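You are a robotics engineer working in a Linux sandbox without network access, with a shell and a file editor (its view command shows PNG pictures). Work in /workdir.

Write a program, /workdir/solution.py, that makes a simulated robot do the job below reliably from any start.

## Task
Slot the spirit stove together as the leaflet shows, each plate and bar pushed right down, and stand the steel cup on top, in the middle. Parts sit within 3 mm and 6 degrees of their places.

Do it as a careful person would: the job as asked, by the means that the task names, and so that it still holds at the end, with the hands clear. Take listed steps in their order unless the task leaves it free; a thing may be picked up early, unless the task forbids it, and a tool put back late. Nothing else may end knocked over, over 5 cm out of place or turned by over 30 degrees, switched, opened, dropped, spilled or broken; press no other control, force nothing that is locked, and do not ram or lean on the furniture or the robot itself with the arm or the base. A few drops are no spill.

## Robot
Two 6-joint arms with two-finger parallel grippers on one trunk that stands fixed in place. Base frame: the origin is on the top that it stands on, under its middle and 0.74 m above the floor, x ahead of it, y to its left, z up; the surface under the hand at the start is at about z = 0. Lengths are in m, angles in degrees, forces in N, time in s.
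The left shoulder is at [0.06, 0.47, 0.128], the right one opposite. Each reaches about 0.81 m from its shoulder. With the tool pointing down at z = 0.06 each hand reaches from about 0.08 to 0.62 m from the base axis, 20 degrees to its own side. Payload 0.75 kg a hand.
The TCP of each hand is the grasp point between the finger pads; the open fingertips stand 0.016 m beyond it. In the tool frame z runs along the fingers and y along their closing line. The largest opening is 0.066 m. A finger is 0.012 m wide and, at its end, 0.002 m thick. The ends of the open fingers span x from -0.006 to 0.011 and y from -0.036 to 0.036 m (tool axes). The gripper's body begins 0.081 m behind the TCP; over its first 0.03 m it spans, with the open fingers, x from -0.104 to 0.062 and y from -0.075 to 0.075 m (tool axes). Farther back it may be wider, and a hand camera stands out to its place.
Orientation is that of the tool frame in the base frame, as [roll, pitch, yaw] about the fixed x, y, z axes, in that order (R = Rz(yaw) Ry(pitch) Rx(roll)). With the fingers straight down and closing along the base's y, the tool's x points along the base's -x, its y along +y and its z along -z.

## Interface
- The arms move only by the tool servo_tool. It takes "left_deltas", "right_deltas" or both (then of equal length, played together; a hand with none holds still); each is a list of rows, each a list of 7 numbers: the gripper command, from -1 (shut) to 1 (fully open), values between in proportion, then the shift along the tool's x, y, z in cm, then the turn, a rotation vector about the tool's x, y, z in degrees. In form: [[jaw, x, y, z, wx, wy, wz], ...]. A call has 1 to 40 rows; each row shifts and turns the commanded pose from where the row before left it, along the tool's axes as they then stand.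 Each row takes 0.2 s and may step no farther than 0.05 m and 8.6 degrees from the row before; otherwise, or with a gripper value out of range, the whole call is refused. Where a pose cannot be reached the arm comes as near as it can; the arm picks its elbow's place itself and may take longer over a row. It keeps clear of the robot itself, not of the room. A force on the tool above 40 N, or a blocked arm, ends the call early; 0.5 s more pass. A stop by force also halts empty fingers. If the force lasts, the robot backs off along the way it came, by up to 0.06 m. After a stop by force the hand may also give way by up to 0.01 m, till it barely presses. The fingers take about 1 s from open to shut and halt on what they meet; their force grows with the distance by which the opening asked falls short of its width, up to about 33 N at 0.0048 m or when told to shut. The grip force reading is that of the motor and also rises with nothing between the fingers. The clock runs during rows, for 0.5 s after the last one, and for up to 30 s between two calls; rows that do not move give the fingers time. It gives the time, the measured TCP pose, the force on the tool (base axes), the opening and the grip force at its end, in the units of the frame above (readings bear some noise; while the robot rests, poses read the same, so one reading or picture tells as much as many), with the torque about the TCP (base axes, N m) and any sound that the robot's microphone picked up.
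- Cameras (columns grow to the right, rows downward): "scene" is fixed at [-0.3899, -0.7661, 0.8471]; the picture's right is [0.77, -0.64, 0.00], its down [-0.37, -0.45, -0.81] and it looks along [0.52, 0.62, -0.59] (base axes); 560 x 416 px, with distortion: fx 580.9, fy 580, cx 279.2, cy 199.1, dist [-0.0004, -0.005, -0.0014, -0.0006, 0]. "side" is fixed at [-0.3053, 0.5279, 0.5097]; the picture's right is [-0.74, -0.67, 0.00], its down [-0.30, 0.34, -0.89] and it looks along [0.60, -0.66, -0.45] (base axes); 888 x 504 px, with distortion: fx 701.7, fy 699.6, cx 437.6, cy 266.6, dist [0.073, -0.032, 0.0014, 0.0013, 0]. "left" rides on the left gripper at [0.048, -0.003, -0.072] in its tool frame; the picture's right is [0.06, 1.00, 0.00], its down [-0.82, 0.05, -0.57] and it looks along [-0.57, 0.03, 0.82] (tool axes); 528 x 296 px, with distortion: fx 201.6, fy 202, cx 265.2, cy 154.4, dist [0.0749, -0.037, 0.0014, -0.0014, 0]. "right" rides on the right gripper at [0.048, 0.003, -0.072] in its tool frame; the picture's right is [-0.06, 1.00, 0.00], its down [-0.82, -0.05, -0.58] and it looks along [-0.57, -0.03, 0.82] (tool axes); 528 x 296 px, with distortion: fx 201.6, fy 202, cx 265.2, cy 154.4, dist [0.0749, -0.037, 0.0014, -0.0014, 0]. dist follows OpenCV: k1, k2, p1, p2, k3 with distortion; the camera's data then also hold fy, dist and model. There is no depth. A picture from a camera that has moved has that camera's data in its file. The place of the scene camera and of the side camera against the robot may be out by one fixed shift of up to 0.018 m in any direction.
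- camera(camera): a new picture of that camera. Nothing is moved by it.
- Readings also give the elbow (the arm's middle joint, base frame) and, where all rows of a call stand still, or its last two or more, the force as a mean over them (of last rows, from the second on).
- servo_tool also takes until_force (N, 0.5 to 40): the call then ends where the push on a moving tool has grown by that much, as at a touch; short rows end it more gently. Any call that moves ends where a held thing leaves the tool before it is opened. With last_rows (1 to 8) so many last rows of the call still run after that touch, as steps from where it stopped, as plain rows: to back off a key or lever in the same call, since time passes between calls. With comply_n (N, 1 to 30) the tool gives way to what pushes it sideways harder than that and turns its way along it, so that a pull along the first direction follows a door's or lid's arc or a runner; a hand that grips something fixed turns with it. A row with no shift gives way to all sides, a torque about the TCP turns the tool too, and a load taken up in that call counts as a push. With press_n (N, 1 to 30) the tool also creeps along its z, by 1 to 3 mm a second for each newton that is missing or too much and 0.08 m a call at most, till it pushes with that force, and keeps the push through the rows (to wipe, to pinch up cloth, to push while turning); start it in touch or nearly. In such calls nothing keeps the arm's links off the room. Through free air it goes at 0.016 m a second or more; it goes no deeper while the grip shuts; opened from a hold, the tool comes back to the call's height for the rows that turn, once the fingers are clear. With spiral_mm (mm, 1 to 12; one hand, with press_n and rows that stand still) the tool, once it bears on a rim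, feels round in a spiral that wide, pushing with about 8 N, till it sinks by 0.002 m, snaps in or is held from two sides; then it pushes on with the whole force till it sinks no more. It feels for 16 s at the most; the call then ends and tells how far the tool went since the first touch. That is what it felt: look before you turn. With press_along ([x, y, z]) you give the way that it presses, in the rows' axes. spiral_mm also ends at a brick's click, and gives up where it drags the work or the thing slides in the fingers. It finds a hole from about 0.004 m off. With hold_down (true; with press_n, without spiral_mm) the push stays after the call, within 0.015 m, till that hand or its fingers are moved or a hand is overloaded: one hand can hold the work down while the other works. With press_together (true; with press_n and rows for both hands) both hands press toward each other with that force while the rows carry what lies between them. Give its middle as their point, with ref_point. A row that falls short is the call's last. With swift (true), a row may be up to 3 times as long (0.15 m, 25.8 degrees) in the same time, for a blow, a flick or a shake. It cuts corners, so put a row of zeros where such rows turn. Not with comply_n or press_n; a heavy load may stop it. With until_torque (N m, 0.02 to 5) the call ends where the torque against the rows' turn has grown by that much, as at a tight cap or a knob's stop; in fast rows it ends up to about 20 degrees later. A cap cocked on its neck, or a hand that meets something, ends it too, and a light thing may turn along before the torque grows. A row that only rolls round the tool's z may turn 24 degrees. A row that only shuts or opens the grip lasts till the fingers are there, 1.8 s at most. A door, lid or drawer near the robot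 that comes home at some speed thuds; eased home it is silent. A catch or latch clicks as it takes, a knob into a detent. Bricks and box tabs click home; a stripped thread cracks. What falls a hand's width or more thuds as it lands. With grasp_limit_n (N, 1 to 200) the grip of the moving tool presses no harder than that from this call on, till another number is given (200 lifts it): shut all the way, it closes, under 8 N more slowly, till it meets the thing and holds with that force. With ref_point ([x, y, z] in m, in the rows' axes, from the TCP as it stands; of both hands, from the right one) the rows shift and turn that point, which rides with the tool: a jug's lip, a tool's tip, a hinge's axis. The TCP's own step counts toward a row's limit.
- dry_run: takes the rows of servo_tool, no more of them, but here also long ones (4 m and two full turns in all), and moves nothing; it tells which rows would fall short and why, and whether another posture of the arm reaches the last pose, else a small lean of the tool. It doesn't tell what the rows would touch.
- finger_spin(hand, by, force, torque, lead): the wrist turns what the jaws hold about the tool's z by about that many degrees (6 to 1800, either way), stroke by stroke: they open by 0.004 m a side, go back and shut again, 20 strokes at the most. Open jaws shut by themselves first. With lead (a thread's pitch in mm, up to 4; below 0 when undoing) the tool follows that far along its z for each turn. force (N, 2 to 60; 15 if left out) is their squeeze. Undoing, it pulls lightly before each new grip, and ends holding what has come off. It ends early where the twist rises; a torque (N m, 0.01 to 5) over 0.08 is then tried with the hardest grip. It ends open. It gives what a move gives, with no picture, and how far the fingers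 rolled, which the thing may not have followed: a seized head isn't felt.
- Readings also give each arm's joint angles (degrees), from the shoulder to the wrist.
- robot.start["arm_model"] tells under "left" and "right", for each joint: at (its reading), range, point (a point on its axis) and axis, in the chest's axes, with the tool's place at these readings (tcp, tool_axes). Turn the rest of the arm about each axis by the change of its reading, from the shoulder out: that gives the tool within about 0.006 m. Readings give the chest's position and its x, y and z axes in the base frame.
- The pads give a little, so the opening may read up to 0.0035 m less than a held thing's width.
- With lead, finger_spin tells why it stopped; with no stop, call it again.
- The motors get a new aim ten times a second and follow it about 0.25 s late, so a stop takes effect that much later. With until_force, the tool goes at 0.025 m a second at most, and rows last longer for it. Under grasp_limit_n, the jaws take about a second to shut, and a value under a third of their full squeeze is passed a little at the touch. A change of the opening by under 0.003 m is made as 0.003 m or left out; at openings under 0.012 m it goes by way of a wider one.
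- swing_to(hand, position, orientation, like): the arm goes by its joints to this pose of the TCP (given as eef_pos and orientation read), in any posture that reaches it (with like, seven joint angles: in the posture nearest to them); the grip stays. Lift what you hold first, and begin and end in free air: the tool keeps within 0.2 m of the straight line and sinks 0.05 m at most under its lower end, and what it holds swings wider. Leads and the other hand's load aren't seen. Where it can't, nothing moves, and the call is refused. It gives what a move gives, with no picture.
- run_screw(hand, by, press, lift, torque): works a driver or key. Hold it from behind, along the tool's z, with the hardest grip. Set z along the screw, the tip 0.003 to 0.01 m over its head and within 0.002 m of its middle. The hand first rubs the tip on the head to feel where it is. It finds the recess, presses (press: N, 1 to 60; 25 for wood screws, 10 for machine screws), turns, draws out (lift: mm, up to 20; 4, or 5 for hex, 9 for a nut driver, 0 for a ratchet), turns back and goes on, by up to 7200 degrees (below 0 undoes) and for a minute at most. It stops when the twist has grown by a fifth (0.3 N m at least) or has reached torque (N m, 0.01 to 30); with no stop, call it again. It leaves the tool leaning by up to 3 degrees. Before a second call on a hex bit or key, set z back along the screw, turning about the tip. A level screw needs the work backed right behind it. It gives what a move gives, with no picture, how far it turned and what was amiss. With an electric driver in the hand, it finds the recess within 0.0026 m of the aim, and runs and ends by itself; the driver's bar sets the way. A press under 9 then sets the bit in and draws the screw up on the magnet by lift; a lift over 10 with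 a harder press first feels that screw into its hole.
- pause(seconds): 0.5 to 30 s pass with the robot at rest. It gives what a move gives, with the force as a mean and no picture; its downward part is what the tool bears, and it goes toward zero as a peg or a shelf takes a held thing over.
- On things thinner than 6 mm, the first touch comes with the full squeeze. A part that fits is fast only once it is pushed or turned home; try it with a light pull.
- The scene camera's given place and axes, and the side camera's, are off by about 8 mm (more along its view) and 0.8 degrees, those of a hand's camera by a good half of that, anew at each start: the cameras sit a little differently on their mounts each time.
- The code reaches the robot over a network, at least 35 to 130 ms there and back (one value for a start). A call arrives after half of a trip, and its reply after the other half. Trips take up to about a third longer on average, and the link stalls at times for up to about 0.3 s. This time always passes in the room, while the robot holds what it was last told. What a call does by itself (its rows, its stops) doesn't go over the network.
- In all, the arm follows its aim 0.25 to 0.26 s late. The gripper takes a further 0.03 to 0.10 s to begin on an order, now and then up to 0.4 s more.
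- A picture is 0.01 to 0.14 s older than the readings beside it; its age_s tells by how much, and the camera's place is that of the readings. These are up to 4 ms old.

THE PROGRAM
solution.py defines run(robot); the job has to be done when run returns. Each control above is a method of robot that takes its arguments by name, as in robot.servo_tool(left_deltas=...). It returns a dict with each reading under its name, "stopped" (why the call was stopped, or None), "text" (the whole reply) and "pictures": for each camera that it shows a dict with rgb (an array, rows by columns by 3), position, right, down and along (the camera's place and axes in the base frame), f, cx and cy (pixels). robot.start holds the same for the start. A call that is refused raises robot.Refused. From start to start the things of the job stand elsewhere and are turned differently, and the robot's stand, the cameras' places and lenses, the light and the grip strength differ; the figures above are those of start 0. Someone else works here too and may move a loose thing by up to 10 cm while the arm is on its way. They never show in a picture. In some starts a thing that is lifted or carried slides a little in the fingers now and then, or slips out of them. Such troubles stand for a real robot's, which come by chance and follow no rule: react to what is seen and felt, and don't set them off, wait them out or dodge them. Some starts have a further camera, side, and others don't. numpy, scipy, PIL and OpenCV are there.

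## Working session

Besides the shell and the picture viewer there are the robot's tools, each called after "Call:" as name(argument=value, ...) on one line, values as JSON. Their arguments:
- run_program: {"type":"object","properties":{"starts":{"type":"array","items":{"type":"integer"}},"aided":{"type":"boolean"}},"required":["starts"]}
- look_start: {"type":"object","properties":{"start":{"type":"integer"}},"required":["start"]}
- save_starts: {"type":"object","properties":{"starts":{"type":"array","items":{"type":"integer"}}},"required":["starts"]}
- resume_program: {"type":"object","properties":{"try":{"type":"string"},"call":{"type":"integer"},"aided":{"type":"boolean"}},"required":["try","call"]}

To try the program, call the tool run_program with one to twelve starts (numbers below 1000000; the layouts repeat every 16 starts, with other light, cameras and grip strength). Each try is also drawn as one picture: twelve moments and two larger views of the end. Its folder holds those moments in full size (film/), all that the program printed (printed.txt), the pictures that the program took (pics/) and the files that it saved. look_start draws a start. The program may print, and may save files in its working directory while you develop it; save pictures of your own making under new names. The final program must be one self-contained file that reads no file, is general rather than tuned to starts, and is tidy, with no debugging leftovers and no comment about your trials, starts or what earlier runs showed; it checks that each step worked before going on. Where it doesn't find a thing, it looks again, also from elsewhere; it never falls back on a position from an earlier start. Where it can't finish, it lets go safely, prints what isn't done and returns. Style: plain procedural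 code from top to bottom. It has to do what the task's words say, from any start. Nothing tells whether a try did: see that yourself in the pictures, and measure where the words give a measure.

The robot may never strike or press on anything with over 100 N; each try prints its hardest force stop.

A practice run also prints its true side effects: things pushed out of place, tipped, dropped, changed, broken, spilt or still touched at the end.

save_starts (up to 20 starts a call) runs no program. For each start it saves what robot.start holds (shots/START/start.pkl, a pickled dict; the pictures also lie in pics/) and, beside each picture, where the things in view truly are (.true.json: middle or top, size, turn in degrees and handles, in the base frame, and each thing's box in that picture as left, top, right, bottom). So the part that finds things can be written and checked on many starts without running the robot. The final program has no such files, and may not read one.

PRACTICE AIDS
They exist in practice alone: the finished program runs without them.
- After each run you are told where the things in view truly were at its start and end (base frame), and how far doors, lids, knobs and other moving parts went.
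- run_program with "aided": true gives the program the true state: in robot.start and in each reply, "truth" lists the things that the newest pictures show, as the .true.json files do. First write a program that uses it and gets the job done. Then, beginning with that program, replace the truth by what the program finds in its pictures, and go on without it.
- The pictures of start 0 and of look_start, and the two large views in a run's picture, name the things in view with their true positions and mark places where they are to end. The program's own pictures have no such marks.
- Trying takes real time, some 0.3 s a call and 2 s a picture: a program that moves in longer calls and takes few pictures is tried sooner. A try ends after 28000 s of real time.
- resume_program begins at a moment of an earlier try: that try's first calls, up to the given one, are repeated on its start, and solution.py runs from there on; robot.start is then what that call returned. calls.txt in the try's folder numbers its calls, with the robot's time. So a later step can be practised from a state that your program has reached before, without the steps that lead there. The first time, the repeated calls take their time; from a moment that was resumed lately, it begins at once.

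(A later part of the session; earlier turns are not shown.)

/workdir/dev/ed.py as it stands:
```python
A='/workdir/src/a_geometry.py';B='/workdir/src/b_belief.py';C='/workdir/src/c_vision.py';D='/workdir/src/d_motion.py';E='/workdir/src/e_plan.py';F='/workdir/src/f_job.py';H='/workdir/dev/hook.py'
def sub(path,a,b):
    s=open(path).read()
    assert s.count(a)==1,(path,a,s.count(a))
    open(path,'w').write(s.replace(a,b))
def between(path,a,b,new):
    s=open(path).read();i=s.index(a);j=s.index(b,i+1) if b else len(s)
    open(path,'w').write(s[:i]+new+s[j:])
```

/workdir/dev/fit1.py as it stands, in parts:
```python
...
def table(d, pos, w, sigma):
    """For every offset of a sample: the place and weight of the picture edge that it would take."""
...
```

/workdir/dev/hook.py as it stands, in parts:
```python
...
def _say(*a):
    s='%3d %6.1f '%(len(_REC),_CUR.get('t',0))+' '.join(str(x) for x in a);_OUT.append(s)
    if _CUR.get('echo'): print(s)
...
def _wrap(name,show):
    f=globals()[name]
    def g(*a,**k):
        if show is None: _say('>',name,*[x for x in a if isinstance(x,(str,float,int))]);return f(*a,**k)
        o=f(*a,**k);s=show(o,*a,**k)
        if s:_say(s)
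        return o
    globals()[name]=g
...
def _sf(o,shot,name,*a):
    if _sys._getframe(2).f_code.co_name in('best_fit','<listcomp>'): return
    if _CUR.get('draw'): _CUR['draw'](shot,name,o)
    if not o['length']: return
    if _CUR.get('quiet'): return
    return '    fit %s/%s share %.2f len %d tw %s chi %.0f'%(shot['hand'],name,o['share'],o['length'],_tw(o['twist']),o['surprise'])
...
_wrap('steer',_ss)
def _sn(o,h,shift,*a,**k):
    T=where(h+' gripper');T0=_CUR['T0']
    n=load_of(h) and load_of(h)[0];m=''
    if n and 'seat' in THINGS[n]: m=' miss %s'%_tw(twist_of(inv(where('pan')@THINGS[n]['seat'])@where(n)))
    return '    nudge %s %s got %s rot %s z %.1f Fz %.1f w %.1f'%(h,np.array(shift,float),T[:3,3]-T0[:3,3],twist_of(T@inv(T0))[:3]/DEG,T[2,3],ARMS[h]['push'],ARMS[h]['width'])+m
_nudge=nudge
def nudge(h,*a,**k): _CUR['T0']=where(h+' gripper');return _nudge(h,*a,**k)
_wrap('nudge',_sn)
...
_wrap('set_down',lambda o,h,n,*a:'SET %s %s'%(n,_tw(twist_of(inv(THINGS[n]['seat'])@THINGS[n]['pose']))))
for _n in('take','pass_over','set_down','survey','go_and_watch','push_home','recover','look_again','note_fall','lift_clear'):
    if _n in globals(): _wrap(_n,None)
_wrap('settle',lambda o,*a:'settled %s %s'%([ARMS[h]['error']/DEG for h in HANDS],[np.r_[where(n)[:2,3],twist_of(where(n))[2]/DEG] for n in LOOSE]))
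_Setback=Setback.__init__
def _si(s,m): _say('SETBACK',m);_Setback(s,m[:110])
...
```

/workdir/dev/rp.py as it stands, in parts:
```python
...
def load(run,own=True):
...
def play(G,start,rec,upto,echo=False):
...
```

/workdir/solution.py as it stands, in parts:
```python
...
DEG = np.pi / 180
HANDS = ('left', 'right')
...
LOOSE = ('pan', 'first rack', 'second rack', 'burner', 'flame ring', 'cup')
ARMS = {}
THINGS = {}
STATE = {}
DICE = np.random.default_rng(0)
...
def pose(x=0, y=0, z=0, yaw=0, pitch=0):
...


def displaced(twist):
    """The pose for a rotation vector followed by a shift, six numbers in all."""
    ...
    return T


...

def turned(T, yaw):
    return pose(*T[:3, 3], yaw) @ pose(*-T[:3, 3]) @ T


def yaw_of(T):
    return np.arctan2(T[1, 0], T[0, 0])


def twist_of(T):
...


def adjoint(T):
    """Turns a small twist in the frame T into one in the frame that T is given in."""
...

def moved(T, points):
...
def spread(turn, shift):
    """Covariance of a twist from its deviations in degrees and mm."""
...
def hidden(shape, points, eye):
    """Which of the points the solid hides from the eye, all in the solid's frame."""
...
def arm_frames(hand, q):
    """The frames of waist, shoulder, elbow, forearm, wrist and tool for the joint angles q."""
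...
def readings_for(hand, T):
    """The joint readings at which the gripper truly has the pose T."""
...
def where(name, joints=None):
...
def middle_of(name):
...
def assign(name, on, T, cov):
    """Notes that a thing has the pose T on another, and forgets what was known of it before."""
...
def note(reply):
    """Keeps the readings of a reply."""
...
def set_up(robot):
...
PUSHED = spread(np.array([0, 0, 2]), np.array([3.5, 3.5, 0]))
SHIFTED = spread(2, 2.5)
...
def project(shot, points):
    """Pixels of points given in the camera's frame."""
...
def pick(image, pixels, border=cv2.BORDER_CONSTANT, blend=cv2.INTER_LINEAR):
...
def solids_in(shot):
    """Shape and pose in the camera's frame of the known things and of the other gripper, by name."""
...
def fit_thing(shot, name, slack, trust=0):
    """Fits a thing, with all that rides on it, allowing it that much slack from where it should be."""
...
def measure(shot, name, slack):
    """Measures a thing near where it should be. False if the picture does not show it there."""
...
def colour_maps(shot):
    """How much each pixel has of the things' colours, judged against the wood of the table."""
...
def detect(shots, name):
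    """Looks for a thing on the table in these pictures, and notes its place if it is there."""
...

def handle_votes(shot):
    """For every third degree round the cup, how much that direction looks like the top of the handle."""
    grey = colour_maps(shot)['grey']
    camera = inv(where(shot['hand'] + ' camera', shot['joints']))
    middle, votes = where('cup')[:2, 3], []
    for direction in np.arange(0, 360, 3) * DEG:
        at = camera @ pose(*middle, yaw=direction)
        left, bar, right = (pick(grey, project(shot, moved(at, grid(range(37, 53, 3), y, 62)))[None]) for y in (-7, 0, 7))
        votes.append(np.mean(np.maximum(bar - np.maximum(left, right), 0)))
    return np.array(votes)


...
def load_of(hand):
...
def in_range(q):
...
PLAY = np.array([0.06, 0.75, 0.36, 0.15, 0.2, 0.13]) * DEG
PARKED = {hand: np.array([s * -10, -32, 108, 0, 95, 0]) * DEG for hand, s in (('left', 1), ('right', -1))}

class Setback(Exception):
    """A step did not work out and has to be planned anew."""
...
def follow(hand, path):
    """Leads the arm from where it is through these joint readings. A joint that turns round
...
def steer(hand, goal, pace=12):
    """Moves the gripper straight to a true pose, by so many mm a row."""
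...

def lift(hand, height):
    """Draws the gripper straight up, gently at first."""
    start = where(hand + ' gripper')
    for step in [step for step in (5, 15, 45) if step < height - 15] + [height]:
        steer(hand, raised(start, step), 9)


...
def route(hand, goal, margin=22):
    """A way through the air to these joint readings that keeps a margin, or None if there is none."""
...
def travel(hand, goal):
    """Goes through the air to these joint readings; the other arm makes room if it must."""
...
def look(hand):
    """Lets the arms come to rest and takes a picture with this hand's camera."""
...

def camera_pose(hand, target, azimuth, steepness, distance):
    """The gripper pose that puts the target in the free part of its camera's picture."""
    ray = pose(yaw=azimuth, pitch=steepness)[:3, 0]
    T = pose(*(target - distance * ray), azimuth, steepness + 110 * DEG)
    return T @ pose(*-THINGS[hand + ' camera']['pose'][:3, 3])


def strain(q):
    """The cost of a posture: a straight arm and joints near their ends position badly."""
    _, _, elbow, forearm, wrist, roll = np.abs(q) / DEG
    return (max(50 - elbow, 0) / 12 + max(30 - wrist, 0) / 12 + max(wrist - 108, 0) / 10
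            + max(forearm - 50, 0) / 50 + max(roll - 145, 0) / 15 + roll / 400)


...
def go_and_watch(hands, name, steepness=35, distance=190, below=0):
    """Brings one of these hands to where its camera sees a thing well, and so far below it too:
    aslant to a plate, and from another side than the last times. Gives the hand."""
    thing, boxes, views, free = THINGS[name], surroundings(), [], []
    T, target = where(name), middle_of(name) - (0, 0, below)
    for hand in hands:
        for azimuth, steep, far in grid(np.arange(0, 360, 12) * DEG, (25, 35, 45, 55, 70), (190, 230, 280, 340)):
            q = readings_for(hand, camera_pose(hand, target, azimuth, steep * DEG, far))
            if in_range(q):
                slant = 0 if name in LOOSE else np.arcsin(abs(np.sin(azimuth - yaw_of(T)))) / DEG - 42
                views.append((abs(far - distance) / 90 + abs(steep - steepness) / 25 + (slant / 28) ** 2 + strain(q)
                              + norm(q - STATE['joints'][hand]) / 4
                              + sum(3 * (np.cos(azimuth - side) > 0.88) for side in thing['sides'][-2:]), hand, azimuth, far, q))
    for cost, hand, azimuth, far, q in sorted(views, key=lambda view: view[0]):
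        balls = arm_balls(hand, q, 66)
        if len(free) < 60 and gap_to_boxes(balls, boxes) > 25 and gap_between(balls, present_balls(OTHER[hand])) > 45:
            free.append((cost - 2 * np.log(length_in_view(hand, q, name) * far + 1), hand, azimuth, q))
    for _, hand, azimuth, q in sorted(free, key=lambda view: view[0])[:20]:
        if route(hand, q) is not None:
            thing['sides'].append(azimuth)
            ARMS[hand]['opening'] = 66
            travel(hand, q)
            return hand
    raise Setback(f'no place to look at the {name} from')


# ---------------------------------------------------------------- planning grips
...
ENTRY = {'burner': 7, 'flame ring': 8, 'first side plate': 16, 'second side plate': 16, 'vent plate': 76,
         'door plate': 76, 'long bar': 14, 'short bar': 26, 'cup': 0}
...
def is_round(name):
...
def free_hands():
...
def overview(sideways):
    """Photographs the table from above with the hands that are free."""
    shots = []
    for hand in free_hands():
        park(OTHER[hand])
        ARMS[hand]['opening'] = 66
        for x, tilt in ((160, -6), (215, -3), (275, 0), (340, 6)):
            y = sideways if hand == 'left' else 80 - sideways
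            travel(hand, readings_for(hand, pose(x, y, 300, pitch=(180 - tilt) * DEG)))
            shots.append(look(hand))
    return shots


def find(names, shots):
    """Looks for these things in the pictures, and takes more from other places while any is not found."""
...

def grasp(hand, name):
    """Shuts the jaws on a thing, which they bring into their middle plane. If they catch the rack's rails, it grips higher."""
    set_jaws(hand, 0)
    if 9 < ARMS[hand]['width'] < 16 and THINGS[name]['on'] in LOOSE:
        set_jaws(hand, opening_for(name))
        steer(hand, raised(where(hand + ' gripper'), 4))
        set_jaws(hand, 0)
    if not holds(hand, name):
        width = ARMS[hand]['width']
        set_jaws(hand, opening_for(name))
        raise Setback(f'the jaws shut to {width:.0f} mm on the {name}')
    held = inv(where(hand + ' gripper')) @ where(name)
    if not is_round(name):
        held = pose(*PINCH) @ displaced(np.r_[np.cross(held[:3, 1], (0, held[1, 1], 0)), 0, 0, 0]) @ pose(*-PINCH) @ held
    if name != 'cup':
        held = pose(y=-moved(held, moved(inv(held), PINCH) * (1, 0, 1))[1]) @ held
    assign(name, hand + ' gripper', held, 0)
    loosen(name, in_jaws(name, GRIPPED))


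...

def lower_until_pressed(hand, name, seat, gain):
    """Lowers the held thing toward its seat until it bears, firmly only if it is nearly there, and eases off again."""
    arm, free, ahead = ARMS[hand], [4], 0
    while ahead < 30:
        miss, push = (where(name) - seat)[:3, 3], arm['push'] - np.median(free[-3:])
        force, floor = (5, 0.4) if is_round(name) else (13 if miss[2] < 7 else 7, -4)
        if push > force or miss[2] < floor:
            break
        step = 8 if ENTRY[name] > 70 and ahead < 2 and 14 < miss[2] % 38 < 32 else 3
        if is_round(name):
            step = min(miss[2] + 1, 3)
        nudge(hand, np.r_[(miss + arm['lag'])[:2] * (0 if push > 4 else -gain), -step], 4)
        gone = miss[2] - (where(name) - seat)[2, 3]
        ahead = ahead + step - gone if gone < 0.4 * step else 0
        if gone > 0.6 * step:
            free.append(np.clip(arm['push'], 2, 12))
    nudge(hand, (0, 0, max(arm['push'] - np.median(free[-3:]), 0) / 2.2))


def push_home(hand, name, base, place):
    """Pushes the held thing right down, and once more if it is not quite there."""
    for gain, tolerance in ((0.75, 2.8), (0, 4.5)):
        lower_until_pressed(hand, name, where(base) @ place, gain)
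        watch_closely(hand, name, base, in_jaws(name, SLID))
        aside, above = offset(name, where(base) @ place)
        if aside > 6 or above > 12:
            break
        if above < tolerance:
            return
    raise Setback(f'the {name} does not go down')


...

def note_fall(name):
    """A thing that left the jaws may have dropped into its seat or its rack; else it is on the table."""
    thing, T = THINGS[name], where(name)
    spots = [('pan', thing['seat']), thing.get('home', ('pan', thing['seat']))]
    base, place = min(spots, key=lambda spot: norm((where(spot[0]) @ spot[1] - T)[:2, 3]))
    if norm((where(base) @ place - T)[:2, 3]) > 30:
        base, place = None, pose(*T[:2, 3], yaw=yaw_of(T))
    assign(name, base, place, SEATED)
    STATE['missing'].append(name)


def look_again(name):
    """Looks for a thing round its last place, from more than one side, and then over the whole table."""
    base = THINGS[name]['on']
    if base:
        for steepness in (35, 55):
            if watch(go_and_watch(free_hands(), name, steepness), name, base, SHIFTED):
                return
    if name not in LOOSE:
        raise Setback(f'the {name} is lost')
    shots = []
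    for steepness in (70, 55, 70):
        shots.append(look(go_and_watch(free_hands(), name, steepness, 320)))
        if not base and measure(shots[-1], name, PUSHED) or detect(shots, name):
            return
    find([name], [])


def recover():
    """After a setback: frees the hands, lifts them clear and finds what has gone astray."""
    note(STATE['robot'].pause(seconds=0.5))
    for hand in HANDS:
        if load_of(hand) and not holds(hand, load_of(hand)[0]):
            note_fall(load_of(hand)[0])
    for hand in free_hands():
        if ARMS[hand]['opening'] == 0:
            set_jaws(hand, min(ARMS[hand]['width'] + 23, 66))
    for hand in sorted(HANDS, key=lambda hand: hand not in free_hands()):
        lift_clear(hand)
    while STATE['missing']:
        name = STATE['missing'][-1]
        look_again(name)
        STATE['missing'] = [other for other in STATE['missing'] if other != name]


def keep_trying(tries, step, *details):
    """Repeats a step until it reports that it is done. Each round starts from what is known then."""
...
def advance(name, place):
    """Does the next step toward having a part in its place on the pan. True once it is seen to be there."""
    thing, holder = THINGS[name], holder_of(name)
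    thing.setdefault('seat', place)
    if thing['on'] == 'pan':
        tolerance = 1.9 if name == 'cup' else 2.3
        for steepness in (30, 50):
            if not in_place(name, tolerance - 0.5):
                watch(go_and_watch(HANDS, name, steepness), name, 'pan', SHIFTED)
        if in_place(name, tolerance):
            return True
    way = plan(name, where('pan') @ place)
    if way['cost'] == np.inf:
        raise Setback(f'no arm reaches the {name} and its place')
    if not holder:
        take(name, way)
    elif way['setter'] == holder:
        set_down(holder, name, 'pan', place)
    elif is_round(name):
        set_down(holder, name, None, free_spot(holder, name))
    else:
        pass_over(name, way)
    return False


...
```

```bash
cd /workdir && python3 - <<'E'
import sys;sys.path.insert(0,'/workdir/dev')
from ed import *
between(D,'def nudge(','def lift(','''def nudge(hand, point, shift, turn=(0, 0, 0), pace=6):
    """Shifts a point of the gripper, with no more than a slight turn, which the joints follow far more finely.
    What is left over sideways still comes with the next moves, and is noted as lag."""
    arm, q, start = ARMS[hand], STATE['joints'][hand], where(hand + ' gripper')
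    turn = np.clip(turn, -SLIGHT, SLIGHT)
    goal = displaced(np.r_[turn, moved(start, point) + shift]) @ pose(*-moved(start, point)) @ start
    aim = readings_for(hand, goal)
    step = np.array([turn / DEG, (arm_frames(hand, aim) - arm_frames(hand, q))[-1, :3, 3] / 10])
    step = step @ arm_frames(hand, q + PLAY * arm['way'])[-1, :3, :3]
    count = int(norm(step[1]) * 10 / pace) + 1
    arm['way'] = np.clip(arm['way'] + (aim - q) / PLAY, -1, 1)
    play_rows(hand, [step[::-1].ravel() / count] * count)
    arm['lag'] = (arm['lag'] + moved(goal - where(hand + ' gripper'), point)) * (0.4, 0.4, 0)


def bring(hand, goal, point, slant):
    """Takes a point of the gripper to where it is in the goal pose, finely unless it is tilted by more than slant degrees."""
    start = where(hand + ' gripper')
    turn = twist_of(goal @ inv(start))[:3]
    if norm(turn[:2]) > slant * DEG or abs(turn[2]) > 4 * DEG:
        steer(hand, goal, 8)
    else:
        nudge(hand, point, moved(goal - start, point) - ARMS[hand]['lag'], turn * (0.5, 0.5, 1))


''')
sub(D,"PARKED = {","SLIGHT = np.array([0.25, 0.25, 4]) * DEG\nPARKED = {")
sub(A,'''def turned(T, yaw):
    return pose(*T[:3, 3], yaw) @ pose(*-T[:3, 3]) @ T


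''','')
between(F,'def lower_until_pressed(','def push_home(','''def lower_until_pressed(hand, name, seat, gain):
    """Lowers the held thing toward its seat, keeping it in line, until it bears firmly, and eases off again."""
    arm, foot, free, ahead = ARMS[hand], THINGS[name]['pose'][:3, 3], [4], 0
    force, floor = (5, 0.4) if is_round(name) else (12, -4)
    while ahead < 30:
        miss, push = (where(name) - seat)[:3, 3], arm['push'] - np.median(free[-3:])
        if push > force or miss[2] < floor:
            break
        step = 8 if ENTRY[name] > 70 and ahead < 2 and 16 < miss[2] % 38 < 32 else 3
        if is_round(name):
            step = min(miss[2] + 1, 3)
        back = gain * (push < 4)
        nudge(hand, foot, np.r_[(miss + arm['lag'])[:2] * -back, -step], twist_of(seat @ inv(where(name)))[:3] * back / 2, 4)
        gone = miss[2] - (where(name) - seat)[2, 3]
        ahead = ahead + step - gone if gone < 0.4 * step else 0
        if gone > 0.6 * step:
            free.append(np.clip(arm['push'], 2, 12))
    nudge(hand, foot, (0, 0, max(arm['push'] - np.median(free[-3:]), 0) / 2.2))


''')
sub(D,'''        if route(hand, q) is not None:
            thing['sides'].append(azimuth)
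            ARMS[hand]['opening'] = 66
            travel(hand, q)
            return hand''','''        ARMS[hand]['opening'] = 66
        path = route(hand, q)
        if path is not None:
            thing['sides'].append(azimuth)
            follow(hand, path)
            return hand''')
sub(D,"return (max(50 - elbow, 0) / 12 + max(30 - wrist, 0) / 12","return (max(50 - elbow, 0) / 12 + max(36 - elbow, 0) / 3 + max(30 - wrist, 0) / 12")
sub(D,"slant = 0 if name in LOOSE else np.arcsin","slant = 0 if name in LOOSE or T[2, 2] < 0.8 else np.arcsin")
sub(F,'''            travel(hand, readings_for(hand, pose(x, y, 300, pitch=(180 - tilt) * DEG)))
            shots.append(look(hand))''','''            q = readings_for(hand, pose(x, y, 300, pitch=(180 - tilt) * DEG))
            if in_range(q):
                travel(hand, q)
                shots.append(look(hand))''')
sub(F,"tolerance = 1.9 if name == 'cup' else 2.3","tolerance = 1.5 if name == 'cup' else 2.3")
sub(H,"def _sn(o,h,shift,*a,**k):","def _sn(o,h,point,shift,*a,**k):")

sub(C,'''def handle_votes(shot):''','''def colour_evidence(shot, name):
    """1 where the picture has the thing's colour and -1 where it has not; 0 where known things may explain that."""
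    def family(shape):
        return shape['marks'][0][0].replace('dark', 'grey')

    own = THINGS[name]['shape']
    evidence = (2 * colour_maps(shot)[own['marks'][0][0]] - 1) * shot['free']
    for other, (shape, at) in solids_in(shot).items():
        corners = moved(at, shape['edges'].reshape(-1, 3))
        if other != name and shape['marks'] and corners[:, 2].min() > 15:
            covered = cv2.fillConvexPoly(np.zeros_like(evidence), cv2.convexHull(project(shot, corners).astype(np.int32)), 1)
            covered = cv2.dilate(covered, np.ones((5, 5))) > 0
            evidence[covered] = np.maximum(evidence[covered], 0) * (family(shape) != family(own))
    return evidence


def likely_poses(shots, name, near):
    """The best few poses of any tilt for a thing, found by climbing its colour evidence from many starts."""
    shape = THINGS[name]['shape']
    centre = shape['size'] * (0, 0, 0.5)
    points = DICE.uniform(shape['size'] * (-1, -1, 0), shape['size'], (4000, 3))
    points = points[hidden(shape, points, points + 0.01)][:110] - centre
    views = [(shot, inv(where(shot['hand'] + ' camera', shot['joints'])), colour_evidence(shot, name)) for shot in shots]
    turns = Rotation.from_quat(DICE.normal(size=(6000, 4))).as_matrix()
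    places = np.c_[DICE.normal(near[:2], 70, (6000, 2)), DICE.exponential(20, 6000)]
    for step in 0.87 ** np.arange(24):
        cloud = points @ turns.transpose(0, 2, 1)
        places[:, 2] = np.maximum(places[:, 2], -cloud[..., 2].min(1))
        cloud += places[:, None]
        score = np.mean([pick(cv2.GaussianBlur(evidence, (0, 0), 5 * step), project(shot, moved(back, cloud))).mean(1)
                         for shot, back, evidence in views], axis=0)
        score -= cloud[..., 2].min(1) / 600 + norm(places[:, :2] - near[:2], axis=1) / 2000
        best = np.argsort(-score)[:150] if step == 1 else score.reshape(-1, 12).argmax(1) + np.arange(0, len(score), 12)
        best = best[np.argsort(-score[best])]
        leap = DICE.normal(size=(len(best), 12, 6)) * step * (np.arange(12) > 0)[:, None] * DICE.random((len(best), 12, 1))
        turns = (Rotation.from_rotvec(leap[..., :3].reshape(-1, 3) * 0.6).as_matrix() @ np.repeat(turns[best], 12, 0))
        places = (places[best, None] + leap[..., 3:] * 25).reshape(-1, 3)
    found = []
    for R, place in zip(turns[::12], places[::12]):
        T = pose(*place)
        T[:3, :3] = R
        if all(norm(T[:3, 3] - U[:3, 3]) + norm(np.abs(R.T @ U[:3, :3])[2] - (0, 0, 1)) * 40 > 15 for U in found):
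            found.append(T)
    return [T @ pose(pitch=flip) @ pose(*-centre) for T in found[:4] for flip in (0, np.pi)]


def search(shots, name, near):
    """Looks for a part that may lie anyhow near a point, or have dropped into its seat or its rack.
    Notes the pose whose edges fit the pictures best, and gives how well they fit."""
    thing, fits = THINGS[name], []
    middle = adjoint(pose(z=thing['shape']['size'][2] / 2))
    guesses = [(None, T, middle @ spread(4, 3.5) @ middle.T) for T in likely_poses(shots, name, near)]
    guesses += [(*spot, spread(1, 1.5)) for spot in (('pan', thing['seat']), thing.get('home')) if spot]
    for guess in guesses:
        assign(name, *guess)
        fits.append([fit_thing(shot, name, 0) for shot in shots])
    shares = [sum(fit['share'] * fit['length'] for fit in some) / (sum(fit['length'] for fit in some) + 100) for some in fits]
    assign(name, *guesses[np.argmax(shares)])
    return max(shares)


def handle_votes(shot):''')
sub(D,"def camera_pose(","def camera_pose(")
between(F,'def note_fall(','def recover(','''def note_fall(name):
    """Notes that a thing has left the jaws, somewhat before the hand stopped."""
    near = 0.7 * middle_of(name) + 0.3 * THINGS[name]['taken at']
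    assign(name, None, pose(*near[:2]), 0)
    THINGS[name]['fallen'] = True
    STATE['missing'].append(name)


def find_fallen(name):
    """Looks for a part that has fallen, from several sides and ever closer, and measures how it lies."""
    near, shots = middle_of(name), []
    for steepness, distance in ((70, 340), (50, 280), (60, 230), (50, 190), (65, 190), (40, 230)):
        hand = go_and_watch(free_hands(), name, steepness, distance)
        shots.append(look(hand))
        for base in ('pan', 'first rack', 'second rack'):
            measure(shots[-1], base, PUSHED)
        if len(shots) > 1 and search(shots, name, near) > 0.5 and len(shots) > 3:
            break
    else:
        assign(name, None, pose(*near[:2]), 0)
        raise Setback(f'the {name} is lost')
    for shot in shots[::-1]:
        measure(shot, name, SHIFTED)


def look_again(name):
    """Looks for a thing round its last place, from more than one side, and then over the whole table."""
    base = THINGS[name]['on']
    if THINGS[name].get('fallen') or base or name not in LOOSE:
        return find_fallen(name)
    shots = []
    for steepness in (70, 55, 70):
        shots.append(look(go_and_watch(free_hands(), name, steepness, 320)))
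        if measure(shots[-1], name, PUSHED) or detect(shots, name):
            return
    find([name], [])


''')
sub(F,"    grasp(hand, name)\n    if base:","    THINGS[name]['taken at'] = middle_of(name)\n    grasp(hand, name)\n    if base:")
sub(H,"'recover','look_again'","'recover','look_again','find_fallen'")
sub(H,"_Setback=Setback.__init__","""def _desc(n):
    T=where(n);return '%s on %s mid %s tilt %.0f yaw %.0f'%(n,THINGS[n]['on'],middle_of(n),np.degrees(np.arccos(np.clip(T[2,2],-1,1))),yaw_of(T)/DEG)
_wrap('search',lambda o,s,n,near:'search %d share %.2f %s'%(len(s),o,_desc(n)))
_wrap('find_fallen',lambda o,n:'FOUND '+_desc(n))
_Setback=Setback.__init__""")
sub(H,"    if _sys._getframe(2).f_code.co_name in('best_fit','<listcomp>'): return","    if _sys._getframe(2).f_code.co_name in('best_fit','<listcomp>','search'): return")
E
cat > dev/drop.py <<'E'

# ---------------- deliberate drops
_play=play_rows
def play_rows(hand,rows,**o):
    k=_CUR.get('drop')
    if k is None or not load_of(hand) or ARMS[hand]['opening']!=0: return _play(hand,rows,**o)
    if k>=len(rows): _CUR['drop']=k-len(rows);return _play(hand,rows,**o)
    _CUR['drop']=None;wide=min(ARMS[hand]['width']+11,66)/33-1;rows=list(rows[:k+3]);rows+=[np.zeros(6)]*(k+3-len(rows))
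    _say('DROP',load_of(hand)[0],'row',k)
    note(STATE['robot'].servo_tool(**{hand+'_deltas':[[-1 if i<k else wide]+[float(v) for v in r] for i,r in enumerate(rows)]}))
    ARMS[hand].update(way=np.zeros(6),lag=np.zeros(3));_play(hand,[np.zeros(6)])
_PLACE={'burner':pose(z=6),'flame ring':pose(z=6),'first side plate':pose(0,60,6),'second side plate':pose(0,-60,6),'vent plate':pose(50,0,6,90*DEG),'door plate':pose(-50,0,6,90*DEG),'long bar':pose(z=68,yaw=90*DEG),'short bar':pose(z=68),'cup':pose(z=94)}
def _run(robot):
    rng=np.random.default_rng(int(abs(robot.start['left_eef_pos'][0]*1e4+robot.start['pictures']['left']['rgb'].sum())))
    set_up(robot);shots=[];keep_trying(3,first_look,shots)
    keep_trying(2,survey,shots,STATE['cov'].copy(),{h:THINGS[h+' camera']['pose'] for h in HANDS})
    names=[rng.choice(['first side plate','second side plate']),rng.choice(['vent plate','door plate']),rng.choice(['long bar','short bar']),rng.choice(['burner','burner','flame ring','cup'])]
    for name in map(str,rng.permutation(names)):
        _CUR['drop']=int(rng.integers(5,16))
        def step():
            if THINGS[name].get('fallen'): return True
            advance(name,_PLACE[name])
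        keep_trying(4,step);STATE.update(missing=[],upset=False)
        if any(load_of(h) for h in HANDS): break
E
cat > dev/build.sh <<'E'
#!/bin/bash
cd /workdir; cat src/[a-f]_*.py > solution.py
[ -n "$1" ] && cat dev/hook.py >> solution.py
[ -n "$1" ] && [ "$1" != dev ] && cat dev/$1.py >> solution.py
python3 -m py_compile solution.py && rm -rf __pycache__; wc -l solution.py
E
dev/build.sh drop; cat > /tmp/t.py <<'E'
import sys,time;sys.path.insert(0,'/workdir/dev')
from rp import *
G={'__name__':'s'};exec(open('/workdir/solution.py').read(),G)
G0,start,rec=load('022_start19');play(G0,start,rec,76)
for k in('ARMS','THINGS','STATE'): G[k].update(G0[k])
shots=G0['SHOTS'][-3:];print([s['call'] for s in shots]);t=time.time()
print(G['search'](shots,'burner',G['middle_of']('burner')),G['_desc']('burner'),time.time()-t)
E
export OMP_NUM_THREADS=1 OPENBLAS_NUM_THREADS=1; python3 /tmp/t.py
```

```text
1770 solution.py
[68, 71, 74]
0.5842608639833357 burner on None mid [303.  274.2  27.4] tilt 97 yaw 152 1.6385605335235596
```

Call:
run_program(starts=[100,101,102,103,104,105,106,107], aided=true)

```text
start 100: the program ran to its end; ended at 381 s after 221 calls; force stops 0; side effects: none; picture: runs/023_start100/film.png
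truly, at the start (base frame, m): stove pan middle [0.234, 0.063, 0.011], turned 85.0 degrees; side plate middle [0.174, 0.314, 0.05], turned 6.0 degrees; side plate middle [0.209, -0.174, 0.05], turned -5.0 degrees; door plate middle [0.213, -0.124, 0.05], turned -5.0 degrees; vent plate middle [0.169, 0.363, 0.05], turned 6.0 degrees; long pot bar middle [0.179, 0.264, 0.025], turned 6.0 degrees; short pot bar middle [0.217, -0.074, 0.025], turned -5.0 degrees; spirit burner middle [0.351, 0.395, 0.019], turned -177.0 degrees; flame ring middle [0.37, 0.216, 0.008], turned 143.0 degrees; steel cup middle [0.404, 0.024, 0.035], turned -80.0 degrees; plate rest middle [0.213, -0.124, 0.011], turned -95.0 degrees; stove leaflet middle [0.584, 0.088, 0.133], turned -90.0 degrees; plate rest middle [0.174, 0.314, 0.011], turned -84.0 degrees; penlight cell middle [0.215, -0.38, 0.012], turned -90.0 degrees; green flashlight middle [0.33, -0.435, 0.073], turned -81.0 degrees
truly, at the end (base frame, m): stove pan middle [0.234, 0.063, 0.011], turned 85.0 degrees; side plate middle [0.174, 0.314, 0.05], turned 6.0 degrees; side plate middle [0.213, -0.126, 0.059], turned -5.0 degrees; door plate middle [0.214, -0.123, 0.05], turned -5.0 degrees; vent plate middle [0.169, 0.363, 0.05], turned 6.0 degrees; long pot bar middle [0.179, 0.264, 0.025], turned 6.0 degrees; short pot bar middle [0.218, -0.075, 0.025], turned -5.0 degrees; spirit burner middle [0.351, 0.395, 0.019], turned -177.0 degrees; flame ring middle [0.37, 0.216, 0.008], turned 143.0 degrees; steel cup middle [0.409, 0.034, 0.035], turned -82.0 degrees; plate rest middle [0.214, -0.124, 0.011], turned -95.0 degrees; penlight cell middle [0.215, -0.38, 0.012], turned -90.0 degrees; penlight cell middle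 [0.215, -0.42, 0.012], turned -90.0 degrees; plate rest middle [0.174, 0.314, 0.011], turned -84.0 degrees; battery rest middle [0.215, -0.46, 0.004], turned -90.0 degrees; d cell middle [0.215, -0.469, 0.022], turned -90.0 degrees
Setback: the cup has slipped from the left hand
Setback: the cup is lost
Setback: the cup is lost
Setback: the cup is lost
Setback: the second side plate has slipped from the right hand
Setback: no arm reaches the short bar and its place
Setback: no arm reaches the short bar and its place
Setback: no arm reaches the short bar and its place
Setback: no arm reaches the short bar and its place
Setback: the jaws shut to 6 mm on the door plate
Setback: the jaws shut to 6 mm on the door plate
Setback: the jaws shut to 6 mm on the door plate
Setback: the jaws shut to 6 mm on the door plate

start 101: the program ran to its end; ended at 208 s after 114 calls; force stops 0; side effects: none; picture: runs/023_start101/film.png
truly, at the start (base frame, m): stove pan middle [0.202, 0.011, 0.011], turned -83.0 degrees; side plate middle [0.239, 0.226, 0.05], turned 9.0 degrees; side plate middle [0.28, -0.262, 0.05], turned 1.0 degrees; door plate middle [0.279, -0.212, 0.05], turned 1.0 degrees; vent plate middle [0.231, 0.275, 0.05], turned 9.0 degrees; long pot bar middle [0.246, 0.176, 0.025], turned 9.0 degrees; short pot bar middle [0.278, -0.162, 0.025], turned 1.0 degrees; spirit burner middle [0.451, 0.179, 0.019], turned 166.0 degrees; flame ring middle [0.368, 0.073, 0.008], turned -159.0 degrees; steel cup middle [0.424, -0.179, 0.035], turned 65.0 degrees; plate rest middle [0.279, -0.212, 0.011], turned -89.0 degrees; plate rest middle [0.239, 0.226, 0.011], turned -81.0 degrees; stove leaflet middle [0.656, 0.094, 0.133], turned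 -90.0 degrees; penlight cell middle [0.265, -0.48, 0.012], turned -90.0 degrees; green flashlight middle [0.38, -0.535, 0.073], turned -81.0 degrees; penlight cell middle [0.265, -0.52, 0.012], turned -90.0 degrees
truly, at the end (base frame, m): stove pan middle [0.202, 0.011, 0.011], turned -83.0 degrees; side plate middle [0.239, 0.225, 0.05], turned 9.0 degrees; side plate middle [0.265, -0.273, 0.05], turned 1.0 degrees; door plate middle [0.279, -0.212, 0.05], turned 1.0 degrees; vent plate middle [0.221, 0.264, 0.023], turned 8.0 degrees; long pot bar middle [0.246, 0.176, 0.025], turned 9.0 degrees; short pot bar middle [0.278, -0.162, 0.025], turned 1.0 degrees; spirit burner middle [0.451, 0.179, 0.019], turned 166.0 degrees; flame ring middle [0.368, 0.073, 0.008], turned -159.0 degrees; steel cup middle [0.424, -0.179, 0.035], turned 65.0 degrees; plate rest middle [0.279, -0.212, 0.011], turned -89.0 degrees; plate rest middle [0.239, 0.226, 0.011], turned -81.0 degrees; penlight cell middle [0.265, -0.48, 0.012], turned -90.0 degrees; penlight cell middle [0.265, -0.52, 0.012], turned -90.0 degrees; green flashlight middle [0.38, -0.535, 0.073], turned -81.0 degrees; battery rest middle [0.265, -0.56, 0.004], turned -90.0 degrees
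Setback: no arm reaches the flame ring and its place
Setback: no arm reaches the flame ring and its place
Setback: no arm reaches the flame ring and its place
Setback: no arm reaches the flame ring and its place
Setback: the second side plate has slipped from the right hand
Setback: the vent plate has slipped from the left hand
Setback: no arm reaches the long bar and its place
Setback: no arm reaches the long bar and its place
Setback: no arm reaches the long bar and its place
Setback: no arm reaches the long bar and its place

start 102: the program ran to its end; ended at 251 s after 141 calls; force stops 0; side effects: none; picture: runs/023_start102/film.png
truly, at the start (base frame, m): stove pan middle [0.171, 0.201, 0.011], turned 149.0 degrees; side plate middle [0.325, 0.421, 0.05], turned -22.0 degrees; side plate middle [0.258, -0.075, 0.05], turned 4.0 degrees; door plate middle [0.255, -0.025, 0.05], turned 4.0 degrees; vent plate middle [0.344, 0.467, 0.05], turned -22.0 degrees; long pot bar middle [0.306, 0.375, 0.025], turned -22.0 degrees; short pot bar middle [0.252, 0.025, 0.025], turned 4.0 degrees; spirit burner middle [0.382, 0.276, 0.019], turned -21.0 degrees; flame ring middle [0.384, -0.114, 0.008], turned 4.0 degrees; steel cup middle [0.383, 0.074, 0.035], turned -76.0 degrees; plate rest middle [0.255, -0.025, 0.011], turned -86.0 degrees; plate rest middle [0.325, 0.421, 0.011], turned -112.0 degrees; penlight cell middle [0.215, -0.28, 0.012], turned -90.0 degrees; stove leaflet middle [0.592, 0.211, 0.133], turned -88.0 degrees; green flashlight middle [0.33, -0.335, 0.073], turned -81.0 degrees; penlight cell middle [0.215, -0.32, 0.012], turned -90.0 degrees
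truly, at the end (base frame, m): stove pan middle [0.171, 0.201, 0.011], turned 149.0 degrees; side plate middle [0.325, 0.421, 0.05], turned -22.0 degrees; side plate middle [0.259, -0.136, 0.002], turned 5.0 degrees; door plate middle [0.255, -0.026, 0.05], turned 4.0 degrees; vent plate middle [0.206, 0.334, 0.002], turned -23.0 degrees; long pot bar middle [0.306, 0.374, 0.025], turned -22.0 degrees; short pot bar middle [0.252, 0.024, 0.025], turned 4.0 degrees; spirit burner middle [0.369, 0.268, 0.019], turned -27.0 degrees; flame ring middle [0.384, -0.114, 0.008], turned 4.0 degrees; steel cup middle [0.383, 0.074, 0.035], turned -76.0 degrees; penlight cell middle [0.215, -0.28, 0.012], turned -90.0 degrees; plate rest middle [0.325, 0.421, 0.011], turned -112.0 degrees; plate rest middle [0.255, -0.026, 0.011], turned -86.0 degrees; green flashlight middle [0.33, -0.335, 0.073], turned -81.0 degrees; battery rest middle [0.215, -0.36, 0.004], turned -90.0 degrees; d cell middle [0.215, -0.429, 0.022], turned -90.0 degrees
Setback: the burner has slipped from the left hand
Setback: no arm reaches the long bar and its place
Setback: no arm reaches the long bar and its place
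Setback: no arm reaches the long bar and its place
Setback: no arm reaches the long bar and its place
Setback: the second side plate has slipped from the right hand
Setback: the vent plate has slipped from the left hand

start 103: the program ran to its end; ended at 263 s after 133 calls; force stops 0; side effects: none; picture: runs/023_start103/film.png
truly, at the start (base frame, m): stove pan middle [0.173, 0.013, 0.011], turned 153.0 degrees; side plate middle [0.272, 0.216, 0.05], turned 26.0 degrees; side plate middle [0.285, -0.287, 0.05], turned -3.0 degrees; door plate middle [0.288, -0.237, 0.05], turned -3.0 degrees; vent plate middle [0.25, 0.261, 0.05], turned 26.0 degrees; long pot bar middle [0.294, 0.172, 0.025], turned 26.0 degrees; short pot bar middle [0.29, -0.187, 0.025], turned -3.0 degrees; spirit burner middle [0.362, 0.01, 0.019], turned -23.0 degrees; flame ring middle [0.512, 0.172, 0.008], turned -85.0 degrees; steel cup middle [0.442, -0.102, 0.035], turned -56.0 degrees; plate rest middle [0.272, 0.216, 0.011], turned -64.0 degrees; plate rest middle [0.288, -0.237, 0.011], turned -93.0 degrees; stove leaflet middle [0.636, -0.098, 0.133], turned -93.0 degrees; penlight cell middle [0.265, -0.48, 0.012], turned -90.0 degrees
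truly, at the end (base frame, m): stove pan middle [0.173, 0.013, 0.011], turned 153.0 degrees; side plate middle [0.273, 0.214, 0.051], turned 26.0 degrees; side plate middle [0.272, -0.251, 0.049], turned 5.0 degrees; door plate middle [0.288, -0.235, 0.05], turned -3.0 degrees; vent plate middle [0.259, 0.238, 0.045], turned 26.0 degrees; long pot bar middle [0.293, 0.172, 0.025], turned 26.0 degrees; short pot bar middle [0.29, -0.188, 0.025], turned -3.0 degrees; spirit burner middle [0.362, 0.01, 0.019], turned -23.0 degrees; flame ring middle [0.512, 0.172, 0.008], turned -85.0 degrees; steel cup middle [0.442, -0.102, 0.035], turned -56.0 degrees; plate rest middle [0.271, 0.217, 0.011], turned -64.0 degrees; plate rest middle [0.288, -0.238, 0.011], turned -93.0 degrees; green flashlight middle [0.38, -0.535, 0.073], turned -81.0 degrees; battery rest middle [0.265, -0.56, 0.004], turned -90.0 degrees; d cell middle [0.265, -0.569, 0.022], turned -90.0 degrees; d cell middle [0.265, -0.629, 0.022], turned -90.0 degrees
Setback: no arm reaches the short bar and its place
Setback: no arm reaches the short bar and its place
Setback: no arm reaches the short bar and its place
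Setback: no arm reaches the short bar and its place
Setback: no arm reaches the flame ring and its place
Setback: no arm reaches the flame ring and its place
Setback: no arm reaches the flame ring and its place
Setback: no arm reaches the flame ring and its place
Setback: the vent plate has slipped from the left hand
Setback: the vent plate is lost
Setback: the second side plate has slipped from the right hand

start 104: the program ran to its end; ended at 360 s after 196 calls; force stops 0; side effects: none; picture: runs/023_start104/film.png
truly, at the start (base frame, m): stove pan middle [0.321, -0.026, 0.011], turned 2.0 degrees; side plate middle [0.218, 0.224, 0.05], turned -16.0 degrees; side plate middle [0.274, -0.255, 0.05], turned 0.0 degrees; door plate middle [0.274, -0.205, 0.05], turned 0.0 degrees; vent plate middle [0.232, 0.272, 0.05], turned -16.0 degrees; long pot bar middle [0.205, 0.176, 0.025], turned -16.0 degrees; short pot bar middle [0.273, -0.155, 0.025], turned 0.0 degrees; spirit burner middle [0.372, 0.108, 0.019], turned 85.0 degrees; flame ring middle [0.435, 0.283, 0.008], turned -42.0 degrees; steel cup middle [0.427, -0.202, 0.035], turned 21.0 degrees; plate rest middle [0.274, -0.205, 0.011], turned -90.0 degrees; plate rest middle [0.218, 0.224, 0.011], turned -106.0 degrees; stove leaflet middle [0.651, 0.04, 0.133], turned -95.0 degrees; penlight cell middle [0.265, -0.48, 0.012], turned -90.0 degrees
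truly, at the end (base frame, m): stove pan middle [0.321, -0.026, 0.011], turned 2.0 degrees; side plate middle [0.28, 0.083, 0.015], turned -49.0 degrees; side plate middle [0.274, -0.255, 0.05], turned 0.0 degrees; door plate middle [0.336, -0.106, 0.015], turned -1.0 degrees; vent plate middle [0.232, 0.272, 0.05], turned -16.0 degrees; long pot bar middle [0.229, 0.127, 0.021], turned -53.0 degrees; short pot bar middle [0.274, -0.155, 0.025], turned 0.0 degrees; spirit burner middle [0.372, 0.108, 0.019], turned 84.0 degrees; flame ring middle [0.435, 0.283, 0.008], turned -42.0 degrees; steel cup middle [0.427, -0.202, 0.035], turned 21.0 degrees; plate rest middle [0.218, 0.224, 0.011], turned -106.0 degrees; plate rest middle [0.274, -0.205, 0.011], turned -90.0 degrees; stove leaflet middle [0.651, 0.04, 0.133], turned -95.0 degrees
Setback: the burner has slipped from the left hand
Setback: the door plate has slipped from the right hand
Setback: the door plate is lost
Setback: the first side plate has slipped from the left hand
Setback: the long bar has slipped from the left hand

start 105: the program ran to its end; ended at 208 s after 114 calls; force stops 0; side effects: none; picture: runs/023_start105/film.png
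truly, at the start (base frame, m): stove pan middle [0.223, 0.15, 0.011], turned 0.0 degrees; side plate middle [0.25, 0.353, 0.05], turned 22.0 degrees; side plate middle [0.272, -0.189, 0.05], turned 5.0 degrees; door plate middle [0.267, -0.139, 0.05], turned 5.0 degrees; vent plate middle [0.231, 0.399, 0.05], turned 22.0 degrees; long pot bar middle [0.269, 0.307, 0.025], turned 22.0 degrees; short pot bar middle [0.263, -0.089, 0.025], turned 5.0 degrees; spirit burner middle [0.406, 0.28, 0.019], turned -14.0 degrees; flame ring middle [0.26, -0.003, 0.008], turned 106.0 degrees; steel cup middle [0.411, 0.075, 0.035], turned -10.0 degrees; plate rest middle [0.267, -0.139, 0.011], turned -85.0 degrees; stove leaflet middle [0.591, 0.088, 0.133], turned -91.0 degrees; plate rest middle [0.25, 0.353, 0.011], turned -68.0 degrees; penlight cell middle [0.215, -0.38, 0.012], turned -90.0 degrees; green flashlight middle [0.33, -0.435, 0.073], turned -81.0 degrees
truly, at the end (base frame, m): stove pan middle [0.223, 0.15, 0.011], turned 0.0 degrees; side plate middle [0.245, 0.351, 0.05], turned 22.0 degrees; side plate middle [0.272, -0.189, 0.05], turned 5.0 degrees; door plate middle [0.267, -0.136, 0.05], turned 5.0 degrees; vent plate middle [0.231, 0.399, 0.05], turned 22.0 degrees; long pot bar middle [0.269, 0.307, 0.025], turned 22.0 degrees; short pot bar middle [0.263, -0.089, 0.025], turned 5.0 degrees; spirit burner middle [0.406, 0.28, 0.019], turned -14.0 degrees; flame ring middle [0.26, -0.003, 0.008], turned 106.0 degrees; steel cup middle [0.411, 0.075, 0.035], turned -10.0 degrees; plate rest middle [0.25, 0.353, 0.011], turned -68.0 degrees; penlight cell middle [0.215, -0.38, 0.012], turned -90.0 degrees; plate rest middle [0.267, -0.139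, 0.011], turned -85.0 degrees; penlight cell middle [0.215, -0.42, 0.012], turned -90.0 degrees; green flashlight middle [0.33, -0.435, 0.073], turned -81.0 degrees; d cell middle [0.215, -0.469, 0.022], turned -90.0 degrees
Setback: no arm reaches the long bar and its place
Setback: no arm reaches the long bar and its place
Setback: no arm reaches the long bar and its place
Setback: no arm reaches the long bar and its place
Setback: no arm reaches the flame ring and its place
Setback: no arm reaches the flame ring and its place
Setback: no arm reaches the flame ring and its place
Setback: no arm reaches the flame ring and its place
Setback: the door plate has slipped from the right hand
Setback: the first side plate has slipped from the left hand

start 106: the program ran to its end; ended at 260 s after 144 calls; force stops 0; side effects: none; picture: runs/023_start106/film.png
truly, at the start (base frame, m): stove pan middle [0.239, 0.132, 0.011], turned -91.0 degrees; side plate middle [0.211, 0.322, 0.05], turned -6.0 degrees; side plate middle [0.313, -0.158, 0.05], turned 23.0 degrees; door plate middle [0.293, -0.112, 0.05], turned 23.0 degrees; vent plate middle [0.216, 0.372, 0.05], turned -6.0 degrees; long pot bar middle [0.206, 0.272, 0.025], turned -6.0 degrees; short pot bar middle [0.273, -0.066, 0.025], turned 23.0 degrees; spirit burner middle [0.454, 0.284, 0.019], turned 52.0 degrees; flame ring middle [0.403, 0.166, 0.008], turned 41.0 degrees; steel cup middle [0.458, 0.018, 0.035], turned -65.0 degrees; plate rest middle [0.293, -0.112, 0.011], turned -67.0 degrees; plate rest middle [0.211, 0.322, 0.011], turned -96.0 degrees; stove leaflet middle [0.639, 0.24, 0.133], turned -89.0 degrees; penlight cell middle [0.265, -0.33, 0.012],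 turned -90.0 degrees; penlight cell middle [0.265, -0.37, 0.012], turned -90.0 degrees; green flashlight middle [0.38, -0.385, 0.073], turned -81.0 degrees
truly, at the end (base frame, m): stove pan middle [0.239, 0.132, 0.011], turned -91.0 degrees; side plate middle [0.211, 0.322, 0.05], turned -6.0 degrees; side plate middle [0.312, -0.159, 0.05], turned 23.0 degrees; door plate middle [0.278, -0.034, 0.022], turned 23.0 degrees; vent plate middle [0.216, 0.372, 0.05], turned -6.0 degrees; long pot bar middle [0.206, 0.272, 0.025], turned -6.0 degrees; short pot bar middle [0.274, -0.068, 0.025], turned 23.0 degrees; spirit burner middle [0.331, 0.179, 0.027], turned -14.0 degrees; flame ring middle [0.403, 0.166, 0.008], turned 41.0 degrees; steel cup middle [0.458, 0.018, 0.035], turned -65.0 degrees; plate rest middle [0.293, -0.113, 0.011], turned -67.0 degrees; penlight cell middle [0.265, -0.33, 0.012], turned -90.0 degrees; penlight cell middle [0.265, -0.37, 0.012], turned -90.0 degrees; green flashlight middle [0.38, -0.385, 0.073], turned -81.0 degrees; d cell middle [0.265, -0.419, 0.022], turned -90.0 degrees; battery rest middle [0.265, -0.41, 0.004], turned -90.0 degrees
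Setback: the burner has slipped from the left hand
Setback: the door plate has slipped from the right hand
Setback: the second side plate has slipped from the right hand
Setback: no arm reaches the short bar and its place
Setback: no arm reaches the short bar and its place
Setback: no arm reaches the short bar and its place
Setback: no arm reaches the short bar and its place

start 107: the program ran to its end; ended at 262 s after 145 calls; force stops 0; side effects: none; picture: runs/023_start107/film.png
truly, at the start (base frame, m): stove pan middle [0.268, 0.005, 0.011], turned -131.0 degrees; side plate middle [0.315, 0.213, 0.05], turned 5.0 degrees; side plate middle [0.326, -0.305, 0.05], turned -8.0 degrees; door plate middle [0.333, -0.255, 0.05], turned -8.0 degrees; vent plate middle [0.311, 0.262, 0.05], turned 5.0 degrees; long pot bar middle [0.319, 0.163, 0.025], turned 5.0 degrees; short pot bar middle [0.34, -0.206, 0.025], turned -8.0 degrees; spirit burner middle [0.47, 0.137, 0.019], turned -112.0 degrees; flame ring middle [0.484, -0.024, 0.008], turned 65.0 degrees; steel cup middle [0.469, -0.218, 0.035], turned 109.0 degrees; plate rest middle [0.333, -0.255, 0.011], turned -98.0 degrees; plate rest middle [0.315, 0.213, 0.011], turned -85.0 degrees; stove leaflet middle [0.649, -0.011, 0.133], turned -93.0 degrees; penlight cell middle [0.265, -0.48, 0.012], turned -90.0 degrees; green flashlight middle [0.38, -0.535, 0.073], turned -81.0 degrees; penlight cell middle [0.265, -0.52, 0.012], turned -90.0 degrees
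truly, at the end (base frame, m): stove pan middle [0.268, 0.005, 0.011], turned -131.0 degrees; side plate middle [0.315, 0.212, 0.05], turned 5.0 degrees; side plate middle [0.321, -0.27, 0.048], turned -12.0 degrees; door plate middle [0.333, -0.252, 0.05], turned -8.0 degrees; vent plate middle [0.298, 0.315, 0.008], turned 4.0 degrees; long pot bar middle [0.319, 0.163, 0.025], turned 4.0 degrees; short pot bar middle [0.34, -0.206, 0.025], turned -8.0 degrees; spirit burner middle [0.435, 0.125, 0.019], turned -118.0 degrees; flame ring middle [0.484, -0.024, 0.008], turned 65.0 degrees; steel cup middle [0.469, -0.218, 0.035], turned 109.0 degrees; plate rest middle [0.333, -0.256, 0.011], turned -98.0 degrees; plate rest middle [0.315, 0.213, 0.011], turned -86.0 degrees; green flashlight middle [0.38, -0.535, 0.073], turned -81.0 degrees; battery rest middle [0.265, -0.56, 0.004], turned -90.0 degrees; d cell middle [0.265, -0.569, 0.022], turned -90.0 degrees; d cell middle [0.265, -0.629, 0.022], turned -90.0 degrees
Setback: the burner has slipped from the left hand
Setback: the second side plate has slipped from the right hand
Setback: the vent plate has slipped from the left hand
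Setback: no arm reaches the short bar and its place
Setback: no arm reaches the short bar and its place
Setback: no arm reaches the short bar and its place
Setback: no arm reaches the short bar and its place
```

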